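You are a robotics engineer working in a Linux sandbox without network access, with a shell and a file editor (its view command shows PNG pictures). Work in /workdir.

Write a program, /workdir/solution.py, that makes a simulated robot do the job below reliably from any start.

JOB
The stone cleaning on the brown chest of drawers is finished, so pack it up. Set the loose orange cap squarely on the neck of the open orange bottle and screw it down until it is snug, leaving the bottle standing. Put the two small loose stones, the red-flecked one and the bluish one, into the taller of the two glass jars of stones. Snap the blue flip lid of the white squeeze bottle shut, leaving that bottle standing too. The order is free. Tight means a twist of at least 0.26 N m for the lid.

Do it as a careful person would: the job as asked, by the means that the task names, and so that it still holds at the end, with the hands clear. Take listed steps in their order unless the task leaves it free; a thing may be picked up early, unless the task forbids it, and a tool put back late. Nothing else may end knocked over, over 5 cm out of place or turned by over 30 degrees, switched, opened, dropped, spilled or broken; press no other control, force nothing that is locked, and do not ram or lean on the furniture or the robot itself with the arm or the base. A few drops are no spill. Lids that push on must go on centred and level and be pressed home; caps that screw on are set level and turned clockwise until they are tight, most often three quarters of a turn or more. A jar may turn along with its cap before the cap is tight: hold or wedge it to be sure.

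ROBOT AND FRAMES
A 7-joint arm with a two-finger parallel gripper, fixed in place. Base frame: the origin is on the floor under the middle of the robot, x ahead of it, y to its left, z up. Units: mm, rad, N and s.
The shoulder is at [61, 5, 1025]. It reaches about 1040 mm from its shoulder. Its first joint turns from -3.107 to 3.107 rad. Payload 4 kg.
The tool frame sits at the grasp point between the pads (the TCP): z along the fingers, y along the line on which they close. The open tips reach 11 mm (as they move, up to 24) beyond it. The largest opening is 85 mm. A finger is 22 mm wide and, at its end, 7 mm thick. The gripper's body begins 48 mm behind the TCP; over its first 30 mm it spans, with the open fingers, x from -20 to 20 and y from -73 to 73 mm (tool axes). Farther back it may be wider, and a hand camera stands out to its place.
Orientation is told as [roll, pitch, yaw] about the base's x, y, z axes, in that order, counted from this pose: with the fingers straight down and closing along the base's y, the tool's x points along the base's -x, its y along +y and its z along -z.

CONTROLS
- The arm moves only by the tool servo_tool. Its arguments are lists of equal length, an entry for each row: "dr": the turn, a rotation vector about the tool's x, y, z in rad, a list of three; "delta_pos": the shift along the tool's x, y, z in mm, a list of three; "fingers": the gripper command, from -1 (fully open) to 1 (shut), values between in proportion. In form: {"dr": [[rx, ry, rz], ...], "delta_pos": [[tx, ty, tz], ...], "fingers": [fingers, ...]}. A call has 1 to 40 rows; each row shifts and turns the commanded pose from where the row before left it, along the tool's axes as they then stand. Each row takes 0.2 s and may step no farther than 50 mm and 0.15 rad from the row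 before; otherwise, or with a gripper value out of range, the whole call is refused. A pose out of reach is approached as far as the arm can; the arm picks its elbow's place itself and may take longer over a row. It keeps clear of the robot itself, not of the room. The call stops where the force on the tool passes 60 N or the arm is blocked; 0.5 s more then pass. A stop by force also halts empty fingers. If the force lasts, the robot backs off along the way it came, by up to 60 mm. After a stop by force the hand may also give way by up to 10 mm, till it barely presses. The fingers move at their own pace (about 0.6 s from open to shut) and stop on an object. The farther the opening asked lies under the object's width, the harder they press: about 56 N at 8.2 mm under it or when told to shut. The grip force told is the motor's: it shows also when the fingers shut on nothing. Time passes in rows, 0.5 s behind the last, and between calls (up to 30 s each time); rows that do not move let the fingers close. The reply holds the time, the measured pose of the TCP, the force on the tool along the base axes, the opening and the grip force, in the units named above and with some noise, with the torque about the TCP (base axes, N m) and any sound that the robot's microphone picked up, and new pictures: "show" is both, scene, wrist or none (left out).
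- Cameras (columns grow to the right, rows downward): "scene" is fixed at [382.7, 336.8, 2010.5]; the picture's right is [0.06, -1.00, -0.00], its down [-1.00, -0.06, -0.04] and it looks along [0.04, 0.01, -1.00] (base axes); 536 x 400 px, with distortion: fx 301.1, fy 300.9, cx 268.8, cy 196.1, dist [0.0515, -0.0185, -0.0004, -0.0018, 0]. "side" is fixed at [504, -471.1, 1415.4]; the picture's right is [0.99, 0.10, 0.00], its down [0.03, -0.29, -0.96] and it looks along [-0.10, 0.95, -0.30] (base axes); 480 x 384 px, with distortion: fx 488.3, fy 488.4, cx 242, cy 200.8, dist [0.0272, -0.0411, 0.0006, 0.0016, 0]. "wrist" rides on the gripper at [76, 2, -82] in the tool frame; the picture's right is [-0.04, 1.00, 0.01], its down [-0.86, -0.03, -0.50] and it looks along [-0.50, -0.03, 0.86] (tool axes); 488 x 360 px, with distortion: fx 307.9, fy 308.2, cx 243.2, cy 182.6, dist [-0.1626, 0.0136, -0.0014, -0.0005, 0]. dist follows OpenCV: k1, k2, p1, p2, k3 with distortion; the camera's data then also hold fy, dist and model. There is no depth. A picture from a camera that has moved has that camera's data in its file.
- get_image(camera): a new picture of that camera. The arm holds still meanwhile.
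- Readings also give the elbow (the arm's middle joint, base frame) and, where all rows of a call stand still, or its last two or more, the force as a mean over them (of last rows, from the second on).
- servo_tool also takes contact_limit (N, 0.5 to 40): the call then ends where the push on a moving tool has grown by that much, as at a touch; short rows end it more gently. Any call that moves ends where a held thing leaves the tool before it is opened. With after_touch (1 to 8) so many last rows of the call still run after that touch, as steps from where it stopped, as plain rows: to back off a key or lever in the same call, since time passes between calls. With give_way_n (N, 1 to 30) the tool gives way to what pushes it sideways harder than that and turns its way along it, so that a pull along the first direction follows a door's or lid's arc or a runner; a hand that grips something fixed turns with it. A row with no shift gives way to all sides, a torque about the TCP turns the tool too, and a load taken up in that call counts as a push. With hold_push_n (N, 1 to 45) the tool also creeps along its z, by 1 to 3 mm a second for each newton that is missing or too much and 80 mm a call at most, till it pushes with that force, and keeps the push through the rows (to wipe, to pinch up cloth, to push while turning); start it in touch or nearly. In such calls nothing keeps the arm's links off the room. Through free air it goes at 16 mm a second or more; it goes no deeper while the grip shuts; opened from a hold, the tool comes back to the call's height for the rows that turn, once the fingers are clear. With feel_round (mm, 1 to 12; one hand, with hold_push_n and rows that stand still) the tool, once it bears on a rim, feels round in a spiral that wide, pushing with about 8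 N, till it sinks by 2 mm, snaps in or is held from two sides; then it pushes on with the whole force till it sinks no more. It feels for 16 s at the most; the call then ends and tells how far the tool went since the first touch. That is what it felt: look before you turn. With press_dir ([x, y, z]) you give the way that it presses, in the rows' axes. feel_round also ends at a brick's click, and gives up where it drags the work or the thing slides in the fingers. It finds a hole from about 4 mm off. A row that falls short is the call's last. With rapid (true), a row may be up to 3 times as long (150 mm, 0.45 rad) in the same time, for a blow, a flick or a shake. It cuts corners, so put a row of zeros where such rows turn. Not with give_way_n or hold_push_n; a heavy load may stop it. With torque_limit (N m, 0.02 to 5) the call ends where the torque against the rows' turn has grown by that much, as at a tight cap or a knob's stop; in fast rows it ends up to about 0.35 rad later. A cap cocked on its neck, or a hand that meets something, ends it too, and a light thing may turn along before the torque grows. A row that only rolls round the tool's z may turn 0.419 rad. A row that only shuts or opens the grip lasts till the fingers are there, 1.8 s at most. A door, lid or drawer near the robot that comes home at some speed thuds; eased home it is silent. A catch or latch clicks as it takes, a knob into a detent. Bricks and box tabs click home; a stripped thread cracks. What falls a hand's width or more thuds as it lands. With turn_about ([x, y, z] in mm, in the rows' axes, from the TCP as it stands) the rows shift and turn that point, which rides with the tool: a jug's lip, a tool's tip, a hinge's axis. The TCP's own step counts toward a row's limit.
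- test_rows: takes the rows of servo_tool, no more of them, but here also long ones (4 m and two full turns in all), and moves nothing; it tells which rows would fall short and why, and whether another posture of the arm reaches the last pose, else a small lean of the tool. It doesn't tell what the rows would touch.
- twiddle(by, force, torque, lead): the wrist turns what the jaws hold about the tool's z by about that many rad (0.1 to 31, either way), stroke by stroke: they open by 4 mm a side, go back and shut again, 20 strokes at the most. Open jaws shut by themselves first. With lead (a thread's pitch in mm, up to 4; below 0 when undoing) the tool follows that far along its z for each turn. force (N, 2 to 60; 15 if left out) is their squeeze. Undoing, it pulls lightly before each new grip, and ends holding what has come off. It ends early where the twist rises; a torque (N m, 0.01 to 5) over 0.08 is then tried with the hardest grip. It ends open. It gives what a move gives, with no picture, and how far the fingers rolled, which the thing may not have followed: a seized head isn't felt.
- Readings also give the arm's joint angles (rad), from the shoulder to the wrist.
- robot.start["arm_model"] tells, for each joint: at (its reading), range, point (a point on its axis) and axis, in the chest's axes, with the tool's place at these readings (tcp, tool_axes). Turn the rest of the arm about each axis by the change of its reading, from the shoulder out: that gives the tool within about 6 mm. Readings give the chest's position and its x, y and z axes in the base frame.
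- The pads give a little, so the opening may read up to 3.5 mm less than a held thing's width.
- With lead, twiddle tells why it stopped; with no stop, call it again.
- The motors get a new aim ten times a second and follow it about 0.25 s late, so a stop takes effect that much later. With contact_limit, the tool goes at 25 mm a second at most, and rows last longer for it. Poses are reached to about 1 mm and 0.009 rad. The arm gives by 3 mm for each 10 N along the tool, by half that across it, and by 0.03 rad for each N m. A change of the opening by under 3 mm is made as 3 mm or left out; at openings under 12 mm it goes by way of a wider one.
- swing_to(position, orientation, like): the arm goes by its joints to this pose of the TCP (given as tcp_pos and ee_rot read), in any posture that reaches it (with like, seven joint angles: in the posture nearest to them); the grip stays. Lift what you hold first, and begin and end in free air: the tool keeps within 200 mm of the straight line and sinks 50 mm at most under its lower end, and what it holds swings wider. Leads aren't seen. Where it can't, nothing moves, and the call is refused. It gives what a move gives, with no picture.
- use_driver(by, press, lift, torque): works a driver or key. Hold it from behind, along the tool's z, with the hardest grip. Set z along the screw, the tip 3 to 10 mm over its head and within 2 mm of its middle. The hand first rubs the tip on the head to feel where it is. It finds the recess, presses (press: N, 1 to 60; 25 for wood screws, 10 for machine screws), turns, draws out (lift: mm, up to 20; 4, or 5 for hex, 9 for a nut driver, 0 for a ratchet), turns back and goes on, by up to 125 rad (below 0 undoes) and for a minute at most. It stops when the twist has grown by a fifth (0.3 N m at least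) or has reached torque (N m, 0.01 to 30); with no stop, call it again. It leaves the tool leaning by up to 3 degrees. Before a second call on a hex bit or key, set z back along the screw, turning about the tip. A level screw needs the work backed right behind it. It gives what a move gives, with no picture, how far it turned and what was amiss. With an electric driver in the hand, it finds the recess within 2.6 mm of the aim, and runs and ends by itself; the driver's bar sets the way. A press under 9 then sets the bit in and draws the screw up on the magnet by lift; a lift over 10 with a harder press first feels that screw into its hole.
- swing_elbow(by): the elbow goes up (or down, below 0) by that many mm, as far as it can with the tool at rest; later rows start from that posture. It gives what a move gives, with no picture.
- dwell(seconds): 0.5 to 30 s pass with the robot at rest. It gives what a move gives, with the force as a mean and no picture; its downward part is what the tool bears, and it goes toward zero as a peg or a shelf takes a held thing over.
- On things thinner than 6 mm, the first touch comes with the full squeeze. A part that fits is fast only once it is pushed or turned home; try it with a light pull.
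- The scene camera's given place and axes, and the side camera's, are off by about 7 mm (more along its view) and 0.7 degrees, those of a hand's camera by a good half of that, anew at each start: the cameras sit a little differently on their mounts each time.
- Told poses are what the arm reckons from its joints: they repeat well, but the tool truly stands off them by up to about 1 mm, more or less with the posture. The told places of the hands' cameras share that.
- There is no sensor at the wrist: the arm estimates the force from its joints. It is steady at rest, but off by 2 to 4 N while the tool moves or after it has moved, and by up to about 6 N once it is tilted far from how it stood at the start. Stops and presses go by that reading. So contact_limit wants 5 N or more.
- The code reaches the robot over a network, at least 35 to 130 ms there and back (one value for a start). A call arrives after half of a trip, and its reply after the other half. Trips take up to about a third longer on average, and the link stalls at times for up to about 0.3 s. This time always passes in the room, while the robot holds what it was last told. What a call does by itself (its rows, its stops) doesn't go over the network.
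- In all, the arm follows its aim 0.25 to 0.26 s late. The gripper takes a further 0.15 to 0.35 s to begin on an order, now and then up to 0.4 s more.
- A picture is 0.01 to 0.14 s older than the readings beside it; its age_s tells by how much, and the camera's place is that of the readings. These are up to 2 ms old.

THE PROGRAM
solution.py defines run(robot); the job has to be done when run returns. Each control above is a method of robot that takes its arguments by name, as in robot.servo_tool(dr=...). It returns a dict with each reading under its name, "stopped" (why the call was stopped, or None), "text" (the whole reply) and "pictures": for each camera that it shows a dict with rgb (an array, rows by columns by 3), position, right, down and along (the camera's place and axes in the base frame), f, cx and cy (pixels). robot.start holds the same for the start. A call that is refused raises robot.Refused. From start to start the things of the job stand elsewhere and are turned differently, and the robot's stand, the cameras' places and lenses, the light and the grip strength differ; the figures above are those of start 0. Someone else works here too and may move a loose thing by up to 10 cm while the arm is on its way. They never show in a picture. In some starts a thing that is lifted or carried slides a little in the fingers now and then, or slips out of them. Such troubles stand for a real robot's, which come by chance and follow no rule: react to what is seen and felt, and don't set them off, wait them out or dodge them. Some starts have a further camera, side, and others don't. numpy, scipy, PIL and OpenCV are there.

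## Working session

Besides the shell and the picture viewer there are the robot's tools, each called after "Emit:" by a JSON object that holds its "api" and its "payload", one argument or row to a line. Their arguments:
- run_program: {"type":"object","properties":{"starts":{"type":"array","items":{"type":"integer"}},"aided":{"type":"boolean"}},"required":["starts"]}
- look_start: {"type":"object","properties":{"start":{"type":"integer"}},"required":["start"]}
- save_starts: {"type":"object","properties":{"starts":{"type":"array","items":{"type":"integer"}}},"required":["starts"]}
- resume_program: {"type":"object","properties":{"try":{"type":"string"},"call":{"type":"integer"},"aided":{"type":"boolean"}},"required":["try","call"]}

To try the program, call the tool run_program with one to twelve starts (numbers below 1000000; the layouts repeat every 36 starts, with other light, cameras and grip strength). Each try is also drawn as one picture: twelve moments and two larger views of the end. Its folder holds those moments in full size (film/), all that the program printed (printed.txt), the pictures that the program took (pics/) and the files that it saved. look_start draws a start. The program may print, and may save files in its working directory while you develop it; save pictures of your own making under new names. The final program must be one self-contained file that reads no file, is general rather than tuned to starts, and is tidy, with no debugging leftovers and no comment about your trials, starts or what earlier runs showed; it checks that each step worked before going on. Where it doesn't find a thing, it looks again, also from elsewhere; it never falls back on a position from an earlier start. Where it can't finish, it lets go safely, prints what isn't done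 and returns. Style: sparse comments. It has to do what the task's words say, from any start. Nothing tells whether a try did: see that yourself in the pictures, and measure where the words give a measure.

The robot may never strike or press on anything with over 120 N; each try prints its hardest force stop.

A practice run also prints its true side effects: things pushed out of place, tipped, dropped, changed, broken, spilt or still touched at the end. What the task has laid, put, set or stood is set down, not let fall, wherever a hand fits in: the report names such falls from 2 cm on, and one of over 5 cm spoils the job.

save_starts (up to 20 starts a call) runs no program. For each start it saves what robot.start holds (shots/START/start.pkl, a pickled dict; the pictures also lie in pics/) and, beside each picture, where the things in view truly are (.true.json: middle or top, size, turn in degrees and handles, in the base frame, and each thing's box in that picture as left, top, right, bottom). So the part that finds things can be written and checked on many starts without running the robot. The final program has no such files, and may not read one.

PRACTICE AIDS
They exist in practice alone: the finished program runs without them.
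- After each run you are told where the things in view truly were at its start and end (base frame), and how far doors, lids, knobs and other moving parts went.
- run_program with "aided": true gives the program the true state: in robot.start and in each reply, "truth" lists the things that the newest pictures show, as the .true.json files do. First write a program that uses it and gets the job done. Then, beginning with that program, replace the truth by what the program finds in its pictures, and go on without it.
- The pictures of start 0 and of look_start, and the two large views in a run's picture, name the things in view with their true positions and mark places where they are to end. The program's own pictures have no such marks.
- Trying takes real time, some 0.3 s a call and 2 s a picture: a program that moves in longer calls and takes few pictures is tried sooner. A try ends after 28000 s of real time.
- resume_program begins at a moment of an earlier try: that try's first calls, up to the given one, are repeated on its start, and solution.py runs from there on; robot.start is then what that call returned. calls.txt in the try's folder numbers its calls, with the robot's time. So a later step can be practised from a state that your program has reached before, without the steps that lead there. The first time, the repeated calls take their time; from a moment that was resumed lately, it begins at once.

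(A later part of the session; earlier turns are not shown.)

View /workdir/v/a.png

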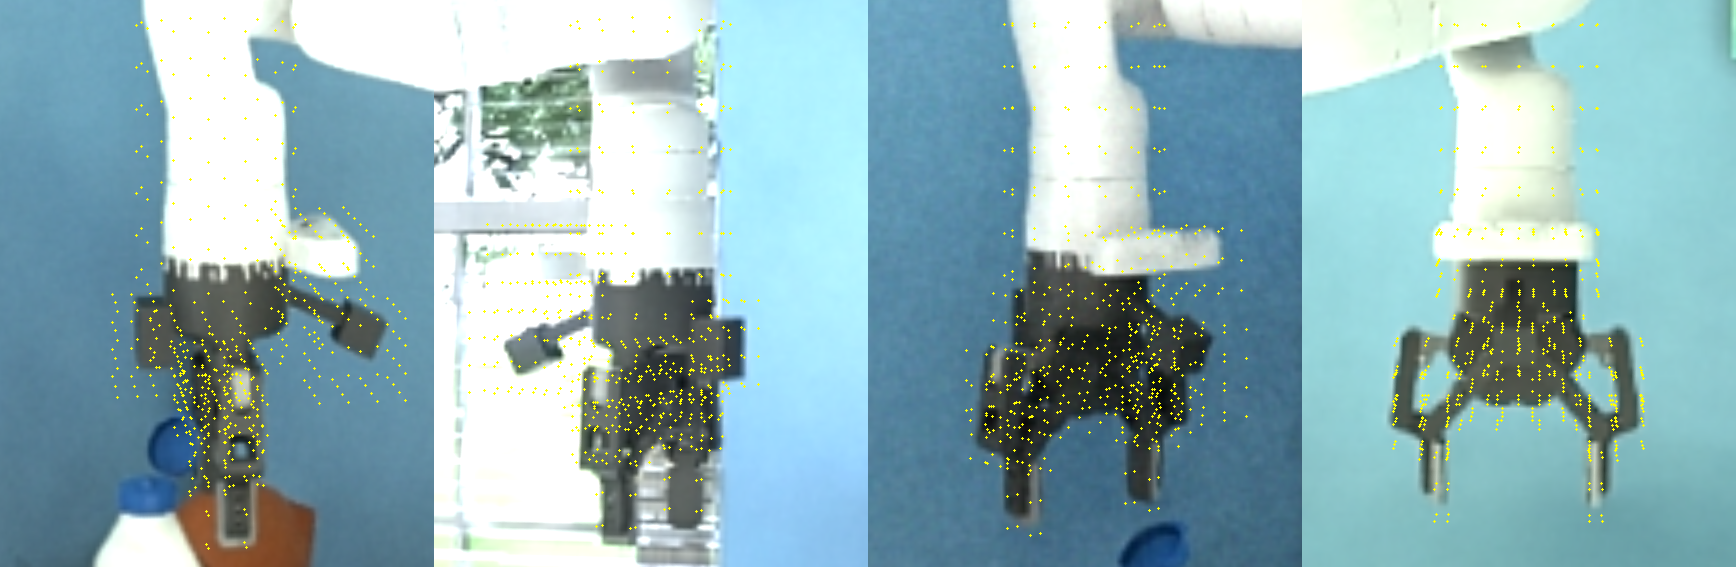

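```bash
cd /workdir && ls && wc -l src/*.py && cat src/10_geom.py src/20_arm.py
```

```text
__pycache__
build.sh
cache
ed.py
lib.py
mont.py
mounts.pkl
out.sh
pics
runs
shots
show.sh
solution.py
src
start0
t1.py
t10.py
t11.py
t12.py
t13.py
t14.py
t15.py
t16.py
t2.py
t3.py
t4.py
t5.py
t6.py
t7.py
t8.py
t9.py
v
  169 src/10_geom.py
  124 src/20_arm.py
   70 src/25_top.py
   30 src/27_room.py
   81 src/30_calib.py
   44 src/35_map.py
  196 src/40_find.py
   55 src/45_scene.py
  126 src/50_move.py
  381 src/60_job.py
   22 src/e1.py
   23 src/e2.py
   22 src/e3.py
   19 src/e4.py
   37 src/e5.py
   71 src/e6.py
   10 src/e7.py
   70 src/x_base.py
   51 src/x_log.py
 1601 total
"""Cap the orange bottle, put the two loose stones into the tall jar and snap the flip lid shut."""
import functools
import itertools

import cv2
import numpy as np
from scipy import ndimage, optimize
from scipy.spatial.transform import Rotation

UP = np.array([0.0, 0.0, 1.0])
DOWN = np.diag([-1.0, 1.0, -1.0])
OPEN = 85.0
JAR_HEIGHTS = 4.13, 3.45  # of the tall and the short jar, in radii
RED_STONE, BLUE_STONE, CAP = "red-flecked stone", "bluish stone", "orange cap"
JAR, BOTTLE, LID = "tall jar", "orange bottle", "flip lid"


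class Trouble(Exception):
    """A step did not work; it may be tried again."""


# ---------------------------------------------------------------- geometry

def norm(v):
    return np.linalg.norm(v, axis=-1)


def unit(v):
    v = np.asarray(v, float)
    return v / np.maximum(norm(v), 1e-9)[..., None]


def rot(vector):
    return cv2.Rodrigues(np.asarray(vector, float))[0]


def rotvec(matrix):
    return Rotation.from_matrix(matrix).as_rotvec()


def wrap(angle):
    return (angle + np.pi) % (2 * np.pi) - np.pi


def heading(angle):
    return np.stack([np.cos(angle), np.sin(angle), np.zeros_like(angle)], -1)


def bearing(v):
    return np.arctan2(v[..., 1], v[..., 0])


def around(count):
    return np.arange(count) * 2 * np.pi / count


def at_height(point, z):
    return np.array([point[0], point[1], z], float)


def tool_axes(yaw, pitch=0.0, roll=0.0):
    """Fingers down, the hand camera towards `yaw`; a positive pitch swings the tips that way."""
    angles = np.stack(np.broadcast_arrays(yaw + np.pi, pitch + np.pi, roll), -1)
    return Rotation.from_euler("ZYX", angles).as_matrix()


def tip_reach(width):
    """How far the finger tips lie beyond the TCP at this opening."""
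    return np.sqrt(57.5 ** 2 - (width / 2 - 5.7) ** 2) - 33.2


def finger_boxes(width):
    tip, y = tip_reach(width), width / 2
    boxes = [((-11, 11), (y, y + 7.5), (tip - 38, tip)),
             ((-19.5, 19.5), (y, y + 16), (tip - 58, tip - 38)),
             ((-14, 14), (y, y + 32), (tip - 66, tip - 44)),
             ((-19.5, 19.5), (0.3 * y, y + 14), (-75, tip - 56)),
             ((-14, 14), (y, 46 + 0.66 * y), (-75, tip - 58)),
             ((-19.5, 19.5), (0, 63 + 0.25 * y), (-95, -60))]
    return boxes + [(xs, (-ys[1], -ys[0]), zs) for xs, ys, zs in boxes]


def box_points(box, step):
    axes = [np.linspace(lo, hi, int(np.ceil((hi - lo) / step)) + 1) for lo, hi in box]
    grid = np.stack(np.meshgrid(*axes, indexing="ij"), -1)
    shell = np.ones(grid.shape[:3], bool)
    shell[1:-1, 1:-1, 1:-1] = False
    return grid[shell]


@functools.cache
def hand_points(width):
    """Points on the surface of the fingers, the hand's fittings and the wrist, in the tool frame."""
    fittings = [((58, 110), (-26, 26), (-112, -63)), ((40, 62), (-15, 15), (-122, -95)),
                ((-61, -38), (-22, 22), (-120, -70)), ((40, 86), (-46, 46), (-165, -130))]
    tube = [heading(around(14)) * (40 if z > -130 else 48) + UP * z for z in range(-85, -370, -25)]
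    return np.vstack([box_points(b, 22) for b in finger_boxes(width) + fittings] + tube)


class View:
    """A picture with its camera; the columns of `axes` are right, down and along."""

    def __init__(self, picture):
        self.rgb = np.ascontiguousarray(picture["rgb"], np.uint8)
        self.told_eye = np.array(picture["position"], float)
        self.told_axes = Rotation.from_matrix(
            np.column_stack([picture["right"], picture["down"], picture["along"]])).as_matrix()
        self.eye, self.axes = self.told_eye, self.told_axes
        self.focal = np.array([picture["f"], picture.get("fy", picture["f"])], float)
        self.centre = np.array([picture["cx"], picture["cy"]], float)
        self.dist = np.array(picture.get("dist", np.zeros(5)), float)
        self.size = np.array(self.rgb.shape[1::-1])
        self.usable = np.ones(self.rgb.shape[:2], bool)

    def correct(self, mount):
        self.eye = self.told_eye + self.told_axes @ mount[:3]
        self.axes = self.told_axes @ rot(mount[3:])

    def distort(self, x, y):
        k1, k2, p1, p2, k3 = self.dist
        r2 = np.minimum(x * x + y * y, 3.0)
        gain = 1 + r2 * (k1 + r2 * (k2 + r2 * k3))
        return (x * gain + 2 * p1 * x * y + p2 * (r2 + 2 * x * x),
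                y * gain + 2 * p2 * x * y + p1 * (r2 + 2 * y * y))

    def project(self, points):
        local = (np.asarray(points) - self.eye) @ self.axes
        depth = np.maximum(local[..., 2], 1e-3)
        x, y = local[..., 0] / depth, local[..., 1] / depth
        pixels = np.stack(self.distort(x, y), -1) * self.focal + self.centre
        return np.where((x * x + y * y < 1.9)[..., None], pixels, -1e3)

    def rays(self, pixels):
        """Directions of these pixels in the camera's own axes."""
        seen = (np.asarray(pixels, float) - self.centre) / self.focal
        flat = seen.copy()
        for _ in range(25):
            flat = np.clip(flat + seen - np.stack(self.distort(flat[..., 0], flat[..., 1]), -1), -2, 2)
        return unit(np.concatenate([flat, np.ones_like(flat[..., :1])], -1))

    def on_level(self, pixels, z):
        rays = self.rays(pixels) @ self.axes.T
        return self.eye + rays * ((z - self.eye[2]) / np.minimum(rays[..., 2:], -1e-3))

    def sample(self, image, points):
        """The image's values where these points show; 0 outside of it."""
        pixels = self.project(points).astype(np.float32)
        grid = pixels.reshape(-1, pixels.shape[-2] if pixels.ndim > 1 else 1, 2)
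        values = cv2.remap(np.asarray(image, np.float32), grid, None, cv2.INTER_LINEAR)
        return values.reshape(pixels.shape[:-1] + image.shape[2:])

    def sees(self, points):
        return self.sample(self.usable, points) > 0.99

    def cover(self, points):
        """Mask of the convex outline of these points."""
        mask = np.zeros(self.rgb.shape[:2], np.uint8)
        pixels = self.project(points)
        pixels = pixels[pixels[:, 0] > -999]
        if len(pixels):
            cv2.fillConvexPoly(mask, cv2.convexHull(np.round(pixels).astype(np.int32)), 1)
        return mask > 0

    def mask_fingers(self, position, axes, width):
        for box in finger_boxes(width):
            grown = [(lo - 5, hi + 5) for lo, hi in box]
            self.usable &= ~self.cover(position + box_points(grown, 10) @ axes.T)


# ---------------------------------------------------------------- the arm

class Arm:
    """Readings, the commanded pose, and a simple elbow-up model of the joints."""

    LOWEST = np.array([-2.2, 0.05, -1, 0.3, -2.0, 0.3, -3.0])
    HIGHEST = np.array([2.2, 2.0, 1, 2.47, 2.0, 1.97, 3.0])

    def __init__(self, robot):
        self.robot = robot
        model = robot.start["arm_model"]
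        points = np.array(model["point"])
        self.shoulder = at_height(points[0], points[1][2]) + robot.start["chest position"]
        self.upper, self.fore = norm(points[3] - points[1]), norm(points[5] - points[3])
        self.hand = norm(np.array(model["tcp"]) - points[5])
        self.read(robot.start)
        self.aim = self.pose
        self.opening = min(self.width, OPEN)
        camera = View(robot.start["pictures"]["wrist"])
        self.camera_at = (camera.eye - self.position) @ self.axes
        self.camera_axes = self.axes.T @ camera.axes

    def read(self, reply):
        self.reply = reply
        self.position = np.array(reply["tcp_pos"], float)
        self.axes = Rotation.from_euler("xyz", reply["ee_rot"]).as_matrix() @ DOWN
        self.pose = self.position, self.axes
        self.force = np.array(reply.get("mean force", reply["ft_force"]), float)
        self.moment = np.array(reply["moment"], float)
        self.width = float(reply["grip_width"])
        self.joints = np.array(reply["joint angles"], float)
        self.stopped = reply["stopped"]
        self.fell_short = "out of reach" in reply["text"]
        self.heard = str(reply.get("heard", ""))

    def posture(self, position, axes):
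        """The joint angles for one pose or many."""
        wrist = position - self.hand * axes[..., 2] - self.shoulder
        a, b = self.upper, self.fore
        span = np.clip(norm(wrist), a - b + 1, a + b - 0.01)
        elbow = np.pi - np.arccos((a * a + b * b - span * span) / (2 * a * b))
        lift = np.arccos(unit(wrist)[..., 2]) - np.arccos((a * a + span * span - b * b) / (2 * a * span))
        out, slope = heading(bearing(wrist)), np.asarray(lift + elbow)[..., None]
        fore, side = out * np.sin(slope) + UP * np.cos(slope), np.cross(UP, out)
        m = np.stack([np.cross(side, fore), side, fore], -2) @ axes
        return np.stack([bearing(wrist), lift, 0 * lift, elbow, -np.arctan2(m[..., 1, 2], m[..., 0, 2]),
                         np.arccos(np.clip(m[..., 2, 2], -1, 1)), np.arctan2(m[..., 2, 1], m[..., 2, 0])], -1)

    def pose_of(self, q):
        upper = rot(UP * q[0]) @ rot([0, q[1], 0])
        fore = upper @ rot([0, q[3], 0])
        axes = fore @ rot(-UP * q[4]) @ rot([0, q[5], 0]) @ rot(UP * (np.pi - q[6]))
        return self.shoulder + self.upper * upper[:, 2] + self.fore * fore[:, 2] + self.hand * axes[:, 2], axes

    def reaches(self, position, axes, spare=0.0):
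        q = self.posture(position, axes)
        return np.all((q > self.LOWEST + spare) & (q < self.HIGHEST - spare), -1)

    def eased(self, position, axes):
        """This pose, with the tool leant just as far as it takes to reach it; or None."""
        leans = np.outer(np.arange(0, 1.2, 0.03), [1, -1]).reshape(-1, 1)
        leant = Rotation.from_rotvec(leans * unit(np.cross(position - self.shoulder, UP))).as_matrix() @ axes
        good = np.flatnonzero(self.reaches(position, leant))
        return (position, leant[good[0]]) if len(good) else None

    def move(self, poses, step=40.0, turn=0.14, opening=None, rest=0, **options):
        """Go through these poses in straight legs; tell whether the last one was reached."""
        if opening is not None:
            self.opening = float(np.clip(opening, 0, OPEN))
        shifts, turns = [], []
        position, axes = self.aim
        for target, target_axes in poses:
            swing = rotvec(axes.T @ target_axes)
            count = int(np.ceil(max(norm(target - position) / step, norm(swing) / turn, 1e-6)))
            for i in range(count):
                shifts.append(((target - position) @ axes @ rot(swing * i / count) / count).tolist())
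                turns.append((swing / count).tolist())
            position, axes = target, target_axes
        shifts += [[0.0] * 3] * rest
        turns += [[0.0] * 3] * rest
        for i in range(0, len(shifts), 40):
            fingers = [1 - 2 * self.opening / OPEN] * len(shifts[i:i + 40])
            self.read(self.robot.servo_tool(dr=turns[i:i + 40], delta_pos=shifts[i:i + 40],
                                            fingers=fingers, **options))
            if self.stopped or self.fell_short:
                self.aim = self.pose
                return False
        self.aim = position, axes
        return True

    def shift(self, offset, **options):
        return self.move([(self.aim[0] + offset, self.aim[1])], **options)

    def grip(self, opening, rest=1):
        self.move([], opening=opening, rest=rest)

    def settle(self):
        """In free air: take the measured pose as the commanded one."""
        self.move([], rest=1)
        self.aim = self.pose

    def give(self, force):
        """How far the arm yields to this force on the tool."""
        axes = self.aim[1]
        return axes @ (force @ axes * [0.15, 0.15, 0.3])

    def swing(self, position, axes):
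        """Go by the joints into the elbow-up posture; tell whether the arm found a way."""
        try:
            self.read(self.robot.swing_to(position=position.tolist(), like=self.posture(position, axes).tolist(),
                                          orientation=Rotation.from_matrix(axes @ DOWN).as_euler("xyz").tolist()))
        except self.robot.Refused:
            return False
        self.aim = self.pose if self.stopped else (position, axes)
        return not self.stopped

    def camera_poses(self, eyes, target, yaws, nod):
        """The tool's poses that have the camera at `eyes` see `target` by `nod` above the picture's middle."""
        along = unit(target - eyes)
        right = unit(np.cross(along, heading(yaws)))
        axes = np.stack([right, np.cross(along, right), along], -1) @ rot([-nod, 0, 0]) @ self.camera_axes.T
        return eyes - axes @ self.camera_at, axes
```

```bash
cd /workdir && cat src/60_job.py src/x_log.py
```

```text
# ---------------------------------------------------------------- the job

def worth(clearance):
    """What a clearance counts for in choosing a way: much while it is small."""
    return 22 * np.tanh(clearance / 13) if clearance > 0 else -np.inf


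def turned(pose, centre, angle):
    """This pose turned anticlockwise about the upright through `centre`."""
    turn = rot(UP * angle)
    return centre + turn @ (pose[0] - centre), turn @ pose[1]


def moved(poses, offset):
    return [(position + offset, axes) for position, axes in poses]


def foot_in_hand(axes, width, gap, slide=0.0):
    """Where, in the tool frame, a thing's foot lies when the tips that pinch it clear the top by `gap`."""
    up = axes[..., 2, :]
    x = np.clip(slide - 15 * up[..., 0], -7, 7)
    height = gap + x * up[..., 0] + 11 * np.abs(up[..., 0]) + (width / 2 + 10) * np.abs(up[..., 1])
    return np.stack([x, 0 * x, 0 * x + tip_reach(width)], -1) - up * np.asarray(height)[..., None]


def flap_push(lid, axes):
    """For shut fingers held so: the TCP's way that folds the flap down, and its leverage at the start."""
    radius, out = lid[3], heading(lid[4])
    pin, hinge = np.cross(UP, out), lid[:3] + out * 1.05 * radius

    def touch(angle, spot):
        """Where the TCP stands to touch the flap's rim, or its face (None), and which way it pushes."""
        length, face = -rot(pin * angle) @ out, rot(pin * angle) @ UP
        point, push, overhang = hinge + radius * (0.4 * face + 1.55 * length), -face, 0.0
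        if spot is not None:
            spoke = length * np.cos(spot) + pin * np.sin(spot)
            point, overhang = hinge + radius * (0.4 * face + 1.05 * length + spoke), 12.0
            push = unit(np.cross(axes[:, 2], np.cross(face, spoke)))
            push *= -np.sign(push @ (spoke + 0.01 * face))
        corner = np.clip(push @ axes * 4, -1, 1) * [11, 7.5, 0] + UP * (tip_reach(0) - overhang)
        return point - axes @ corner, push, push @ np.cross(point - hinge, pin)

    spot = max(np.linspace(-1.0, 1.0, 11), key=lambda s: touch(lid[5], s)[2])
    stops = [touch(angle, spot if axes[:, 2] @ rot(pin * angle) @ UP > 0.05 else None)
             for angle in np.linspace(max(lid[5], 0.35), 0.15, 12)]
    start, push, leverage = stops[0]
    return [start - 11 * push] + [stop[0] for stop in stops], leverage


class Job(Looker):
    def __init__(self, robot):
        super().__init__(robot)
        self.scene = None
        self.done = []
        self.way_out = []
        self.taken_from = None
        self.cap_on = False
        self.cap_width = None
        self.first_drop = None

    def survey(self, earlier=(), shift=0.0):
        self.room = Room(self.top, lambda points: ceiling(self.top, points))
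        self.arm.grip(OPEN)
        views = self.overview(shift)
        if earlier:
            self.calibrate(views)
            views += earlier
            self.top.rise_to(top_height(views, self.top))
            self.top = exact_top(views, self.top, self.arm.shoulder)
        self.scene = Scene(views, self.top)
        self.room = self.scene.room()
        dev_scene(self)

    def rising(self, pose, direction, straight, room, opening):
        """A way up into free air that is straight at first, then leans and dodges as needed; or None."""
        arm, body = self.arm, hand_points(opening)
        way = [(pose[0] + direction * d, pose[1]) for d in np.linspace(0, straight, 4)]
        if not all(arm.reaches(*p) for p in way):
            return None
        shifts = [0 * UP, *heading(around(6)) * 7]
        turns = [0 * UP, 0.08 * UP, -0.08 * UP, *heading(around(8)) * 0.05, *heading(around(8)) * 0.14]
        while way[-1][0][2] < 1.325 * self.top.z + 50:
            position, axes = way[-1]
            options = []
            for shift, turn in itertools.product(shifts, turns):
                step = position + shift + UP * 20, rot(turn) @ axes
                if arm.reaches(*step) and np.abs(arm.posture(*step) - arm.posture(*way[-1])).max() < 0.6:
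                    free = room.clearance([step], body)
                    options.append((min(free, 22) - 0.2 * norm(shift) - 25 * norm(turn), step))
                    if options[-1][0] >= 22:
                        break
            if not options:
                return None
            way.append(max(options, key=lambda option: option[0])[1])
        return way

    def withdraw(self):
        """Back up the way that the hand came down."""
        way, self.way_out = [p for p in self.way_out if p[0][2] > self.arm.position[2] + 3], []
        arrived = self.arm.move(way, step=20)
        if not arrived:
            self.way_out = way
            raise Trouble("the hand was stopped on its way up: " + str(self.arm.stopped))

    def approach(self, poses):
        if not self.arm.move(poses, step=20, contact_limit=9):
            raise Trouble("the hand met something: " + str(self.arm.stopped))

    # ------------------------------------------------------------ picking up

    def plan_pick(self, name, width, gap, pitches):
        """The freest way down to a thing; `pitches` maps the tool's possible leans to their costs."""
        arm, room, body = self.arm, self.scene.room(name), hand_points(width + 18)
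        rolls, slides = ([0], [0]) if name == CAP else (np.arange(-3, 4) * 0.07, [-4, 0, 4])
        yaw, pitch, roll, slide = (a.ravel() for a in np.meshgrid(around(72), list(pitches), rolls, slides))
        axes = tool_axes(yaw, pitch, roll)
        feet = foot_in_hand(axes, width, gap, slide)
        positions = at_height(self.scene.small[name], self.top.z) - np.einsum("nij,nj->ni", axes, feet)
        cost = (np.array([pitches[p] for p in pitch]) + 35 * np.abs(roll) + 0.5 * np.abs(slide)
                + 0.3 * np.abs(arm.posture(positions, axes)[:, 6]) + 3 * ~arm.reaches(positions, axes, 0.15))
        best, plan = -np.inf, None
        for i in sorted(np.flatnonzero(arm.reaches(positions, axes, 0.02)), key=cost.__getitem__):
            grasp = positions[i], axes[i]
            if worth(room.clearance([grasp], body)) - cost[i] <= best + 0.5:
                continue
            for direction in (UP, -axes[i][:, 2]):
                way = self.rising(grasp, direction, 55, room, width + 18)
                merit = worth(room.clearance(way, body)) - cost[i] if way else -np.inf
                if merit > best:
                    best, plan = merit, (way, pitch[i], feet[i])
                    note = name, pitch[i], roll[i], slide[i], room.clearance(way, body), arm.posture(*grasp)
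        if plan is None:
            raise Trouble("the hand has no room at the " + name)
        print("# plan", note)
        return plan

    def pick(self, name, width, gap, pitches, locate):
        """Take a thing up; return the tool's lean and the place of the thing's foot in the tool frame."""
        arm = self.arm
        opening = width + 18
        way, pitch, foot = self.plan_pick(name, width, gap, pitches)
        arm.grip(opening)
        self.travel(way[-1])
        self.way_out = way
        self.approach(way[:2:-1])
        place = locate(self.snap())
        if place is None:
            raise Trouble("the " + name + " is no longer where it was seen")
        dev_err(name, place)
        arm.aim = arm.pose
        way = self.way_out = moved(way[:4], at_height(place - self.scene.small[name], 0)) + way[4:]
        self.approach(way[2::-1])
        arm.grip(width + 6)
        arm.grip(0, rest=2)
        print("# width", arm.width)
        if not 0.55 * width < arm.width < width + 8:
            arm.grip(opening)
            raise Trouble("the fingers missed the " + name)
        self.taken_from = way, opening
        dev_held(self, name, foot)
        self.withdraw()
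        return pitch, foot

    def look_at_small(self, name):
        if name not in self.scene.small:
            raise Trouble("the " + name + " was not found")
        place = self.scene.small[name]
        views = self.tour([(place + self.top.along * side + UP * 0.5 * self.top.z, place, 0) for side in (-35, 35)])
        self.scene.views += views
        return views

    # ------------------------------------------------------------ the stones

    def plan_drop(self, jar, foot):
        """The most upright way down into the jar, to a spot beside the stone that is in it already."""
        room, body = self.scene.room(JAR), hand_points(40)
        rim = at_height(jar, self.top.z + JAR_HEIGHTS[0] * jar[3])
        plans = []
        for pitch, yaw, side in itertools.product(np.arange(-3, 7) * 0.1, around(24), (1, -1)):
            axes, offset = tool_axes(yaw, pitch), heading(yaw) * side * 12
            low = rim + offset - UP * 50 - axes @ foot, axes
            if self.arm.reaches(*low, 0.03) and self.arm.reaches(low[0] - 75 * axes[:, 2], axes):
                apart = 0 if self.first_drop is None else norm(offset - self.first_drop)
                merit = (worth(room.clearance([low], body)) + 0.6 * apart - 20 * abs(pitch) + 6 * pitch * side
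                         - 0.7 * abs(self.arm.posture(*low)[6]))
                plans.append((merit, low, offset, pitch))
        for _, low, offset, pitch in sorted(plans, key=lambda plan: -plan[0]):
            way = self.rising(low, -low[1][:, 2], 75, room, 40)
            if way and room.clearance(way, body) > 4:
                print("# drop", (pitch, room.clearance(way, body), offset))
                return way, offset
        raise Trouble("the hand has no room at the jar")

    def pack_stone(self, name):
        arm, top = self.arm, self.top
        if len(self.scene.jars) < 2:
            raise Trouble("the two jars were not found")
        self.look_at_small(name)
        pitches = {pitch: 12 * abs(pitch) for pitch in np.arange(-8, 11) * 0.08}
        _, foot = self.pick(name, 30, 4, pitches, lambda view: fit_stone(view, top, self.scene.small[name]))
        jar = self.scene.jars[0]
        way, offset = self.plan_drop(jar, foot)
        self.travel(way[-1], step=25)
        self.way_out = way
        self.approach(way[:2:-1])
        ring, score = fit_ring([self.snap()], greyer, [*jar[:2], top.z + 4, jar[3]], [8, 8, 0, 0], (3.0,))
        print("# jar", ring[:2] - jar[:2], score)
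        dev_held(self, name, foot)
        if not arm.move(way[2::-1], step=3, contact_limit=6):
            print("# touch", arm.position - way[0][0], arm.force)
            arm.shift(-3 * arm.axes[:, 2])
        dev_held(self, name, foot)
        self.taken_from = None
        arm.grip(arm.width + 8, rest=3)
        self.first_drop = offset
        self.withdraw()
        dev_jar(self, name)

    # ------------------------------------------------------------ the cap

    def plan_turns(self, room, seat, pitch, foot):
        """The pose that seats the cap at the start of the longest free clockwise stroke, and that stroke."""
        arm, body, yaws = self.arm, hand_points(60), -around(48)
        poses = [(seat - tool_axes(yaw, pitch) @ foot, tool_axes(yaw, pitch)) for yaw in yaws]
        good = [arm.reaches(*pose, 0.03) and arm.reaches(pose[0] + UP * 32, pose[1])
                and room.clearance([pose], body) >= 12 for pose in poses]
        runs = [(good[i:] + good[:i] + [False]).index(False) for i in range(48)]
        return poses[np.argmax(runs)], (max(runs) - 1) * 2 * np.pi / 48

    def press(self, rest, force):
        """Bear down with about this force from the pose in which the tool just touches."""
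        self.arm.move([(rest[0] - self.arm.give(UP * force), rest[1])], step=3, rest=2)

    def screw_cap(self):
        arm, top = self.arm, self.top
        if self.scene.mouth is None:
            raise Trouble("the orange bottle was not found")
        views = self.circle(self.scene.mouth[:3], 200)
        self.calibrate(views)
        mouth, score = fit_ring(views, hollow, self.scene.mouth, [5, 5, 12, 2])
        print("# mouth", score); dev_err(BOTTLE, mouth)
        if score < 0.45:
            raise Trouble("the bottle's mouth was not found")
        views = self.look_at_small(CAP)
        cap, score = fit_ring(views, more_orange, [*self.scene.small[CAP][:2], top.z + 24, 20], [8, 8, 0, 3], depth=24)
        width, height = 2 * mouth[3] + 6.5, 1.45 * mouth[3]
        print("# cap", cap, score, width, height)
        room, seat = self.scene.room(BOTTLE), mouth[:3] - UP * 2
        turns = {pitch: self.plan_turns(room, seat, pitch, foot_in_hand(tool_axes(0, pitch), width, 6))
                 for pitch in np.arange(-6, 9) * 0.1}
        pitches = {pitch: 14 * abs(pitch) + 5 / stroke for pitch, (_, stroke) in turns.items() if stroke > 0.7}
        print("# strokes", {p: round(t[1], 1) for p, t in turns.items()})

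        def locate(view):
            ring, score = fit_ring([view], more_orange, [*cap[:2], top.z + height - 1, width / 2], [10, 10, 0, 2],
                                   depth=height - 2)
            print("# cap close", ring, score)
            return ring[:3] if score > 0.3 else None

        pitch, foot = self.pick(CAP, width, 6, pitches, locate)
        start, stroke = turns[pitch]
        way = self.rising(start, UP, 32, room, width)
        self.travel(way[-1], step=25)
        self.way_out = way
        self.approach(way[:2:-1])
        view = self.snap()
        ring, score = fit_ring([view], hollow, mouth, [6, 6, 0, 0])
        print("# mouth close", ring - mouth, score)
        dev_held(self, CAP, foot)
        arm.aim = arm.pose
        arm.move([way[3]])
        arm.move(moved([start], -8 * UP), step=2, contact_limit=7)
        print("# seat", arm.position - start[0], arm.force, arm.moment)
        dev_held(self, CAP, foot)
        self.taken_from = None
        rest = at_height(start[0], arm.position[2]), start[1]
        total = 0.0
        for _ in range(12):
            self.press(rest, 45)
            print("# pressed", arm.position - rest[0], arm.force, arm.moment)
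            pressed, angle = arm.aim, 0.0
            while angle < stroke - 0.05:
                stops = np.arange(angle + 0.06, min(angle + 1.0, stroke) + 0.01, 0.06)
                poses = [turned((pressed[0] - UP * 0.64 * a, pressed[1]), seat, -a) for a in stops]
                free = arm.move(poses, torque_limit=0.15, rest=2)
                angle += wrap(-rotvec(arm.axes @ pressed[1].T)[2] - angle) if not free else stops[-1] - angle
                print("# turn", round(total + angle, 2), arm.position - rest[0], arm.force, arm.moment, arm.stopped)
                if not free:
                    dev_bottle(self)
                    for _ in range(6):
                        arm.move([turned(arm.aim, seat, -0.04)], rest=3)
                        print("# more", arm.position - rest[0], arm.force, arm.moment)
                        dev_bottle(self)
                    arm.shift(arm.give(UP * arm.force[2]), step=3)
                    arm.grip(width + 16)
                    self.way_out = self.rising(arm.aim, UP, 32, room, width + 16) or moved([arm.aim], UP * 32)
                    self.withdraw()
                    return
            total += angle
            rest = rest[0] - UP * 0.64 * angle, rest[1]
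            arm.move([turned(rest, seat, -angle)], step=3)
            arm.grip(width + 14)
            arm.move([turned(rest, seat, -a) for a in np.linspace(angle, 0, int(angle / 0.13) + 2)])
            arm.grip(0, rest=2)
            if total > 7:
                break
        raise Trouble("the cap did not get tight")

    # ------------------------------------------------------------ the flip lid

    def plan_flap(self, lid):
        arm, room, body = self.arm, self.scene.room(LID), hand_points(0)
        plans = []
        for lean, side, yaw in itertools.product(np.arange(0, 1.25, 0.15), around(16), around(12)):
            axes = rot(heading(side) * lean) @ tool_axes(yaw + lid[4])
            if (lean == 0 and side) or not arm.reaches(lid[:3] + UP * 15 - 24 * axes[:, 2], axes):
                continue
            places, leverage = flap_push(lid, axes)
            if arm.reaches(np.array(places), axes, 0.02).all():
                merit = min(leverage, 18) - 10 * lean - abs(arm.posture(places[0], axes)[6]) - abs(np.sin(2 * yaw))
                plans.append((merit, [(place, axes) for place in places], lean, leverage))
        for need in (14, 5):
            for _, path, lean, leverage in sorted(plans, key=lambda plan: -plan[0]):
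                if room.clearance(path, body) >= need:
                    ways = [self.rising(pose, -pose[1][:, 2], 40, room, 0) for pose in (path[0], path[-1])]
                    if all(ways) and room.clearance(ways[0] + ways[1], body) >= need:
                        print("# flap", lean, leverage, need)
                        return path, *ways
        raise Trouble("the hand has no room at the flip lid")

    def shut_lid(self):
        arm = self.arm
        if self.scene.lid is None:
            raise Trouble("the blue lid was not found")
        lid, score = fit_lid(self.circle(self.scene.lid, 230), [*self.scene.lid, 19, 0, 1.4], [16, 16, 14, 3, np.pi, 1.3])
        print("# lid", lid, score)
        if score < 0.45:
            raise Trouble("the blue lid was not found")
        path, way_in, way_out = self.plan_flap(lid)
        self.travel(way_in[-1])
        arm.grip(0)
        self.way_out = way_in
        self.approach(way_in[::-1])
        if not arm.move(path, step=3, contact_limit=9):
            print("# flap stop", arm.force, arm.position - path[-1][0])
        self.way_out = way_out
        dev_lid(self)
        arm.shift(-16 * UP, step=1.5, contact_limit=6)
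        rest, heard = arm.pose, arm.heard
        print("# touch", arm.position - path[-1][0], arm.force, heard)
        for force in range(8, 50, 8):
            if "click" in heard:
                break
            self.press(rest, force)
            heard += arm.heard
            print("# press", arm.position - rest[0], arm.force, heard)
        arm.move([rest], step=3)
        self.withdraw()
        dev_lid(self)
        if "click" not in heard:
            raise Trouble("the lid did not click")

    def work(self):
        self.survey(self.get_ready())
        steps = {CAP: self.screw_cap, RED_STONE: lambda: self.pack_stone(RED_STONE),
                 BLUE_STONE: lambda: self.pack_stone(BLUE_STONE), LID: self.shut_lid}
        for name, step in steps.items():
            TAG[0] = name
            try:
                step()
                self.done.append(name)
            except Trouble as trouble:
                print("TROUBLE", name, trouble)
                self.arm.grip(self.arm.width + 14)
                self.withdraw()
            self.arm.settle()
            self.arm.grip(OPEN)


def run(robot):
    Job(robot).work()
import pickle, builtins
_f=open('out.txt','w')
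def print(*a,**k): builtins.print(*a,file=_f,flush=True,**k)
np.set_printoptions(precision=2,suppress=True,linewidth=200)
LOG=[]; TRUTH={}; TAG=['']
class Spy:
    def __init__(s,r):
        s._r=r; s.start=r.start; s.Refused=r.Refused; s._note('start',{},r.start)
    def _note(s,n,k,o):
        LOG.append((n,TAG[0],k,o))
        for t in o.get('truth') or []: TRUTH[t['name']]=t
    def __getattr__(s,n):
        def f(**k):
            o=getattr(s._r,n)(**k); s._note(n,k,o); return o
        return f
_run=run
def run(robot):
    try: _run(Spy(robot))
    except Exception:
        import traceback; print(traceback.format_exc()); builtins.print('EXCEPTION')
    finally: pickle.dump(LOG,open('log.pkl','wb'))
TN={RED_STONE:'jasper stone',BLUE_STONE:'sodalite stone',CAP:'lid',BOTTLE:'cleaner bottle',JAR:'tall jar',LID:'cream cleanser flip lid'}
def dev(f):
    def g(*a):
        if TRUTH:
            try: f(*a)
            except KeyError as e: print('dev?',e)
    return g
def _c(n): return np.array(TRUTH[TN[n]]['centre'])
@dev
def dev_scene(j):
    s=j.scene
    print('@ z',j.top.z-TRUTH['tall jar']['foot_top_z'][0],j.top.half.round(),{n[:3]:int(norm((p[:3]-_c(n))[:2])) for n,p in [*s.small.items(),(BOTTLE,s.mouth),(LID,s.lid)]+[(JAR,p) for p in s.jars[:1]] if p is not None})
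@dev
def dev_err(n,p): print('@ err',n[:8],p[:2]-_c(n)[:2])
@dev
def dev_held(j,n,foot):
    j.robot.get_image(camera='wrist'); t=TRUTH[TN[n]]
    print('@ held',(_c(n)-j.arm.position)@j.arm.axes-foot,t['tilt'],j.arm.width)
@dev
def dev_jar(j,n):
    a=_c(n); j.robot.get_image(camera='wrist'); t=TRUTH['tall jar']; rim=at_height(t['centre'],t['foot_top_z'][1])
    print('@ jar from',a-rim,'to',[_c(k)-rim for k in (RED_STONE,BLUE_STONE) if k==n or k in j.done])
@dev
def dev_bottle(j):
    j.robot.get_image(camera='wrist'); b=TRUTH['cleaner bottle']; c=TRUTH['lid']
    print('@ bottle',b['centre'],b['yaw'],b['tilt'],'cap',c['centre'],c['yaw'],c['tilt'])
@dev
def dev_lid(j):
    j.robot.get_image(camera='wrist'); b=TRUTH['cream cleanser']
    print('@ lid',TRUTH[TN[LID]]['now'],b['centre'],b['yaw'],b['tilt'])
```

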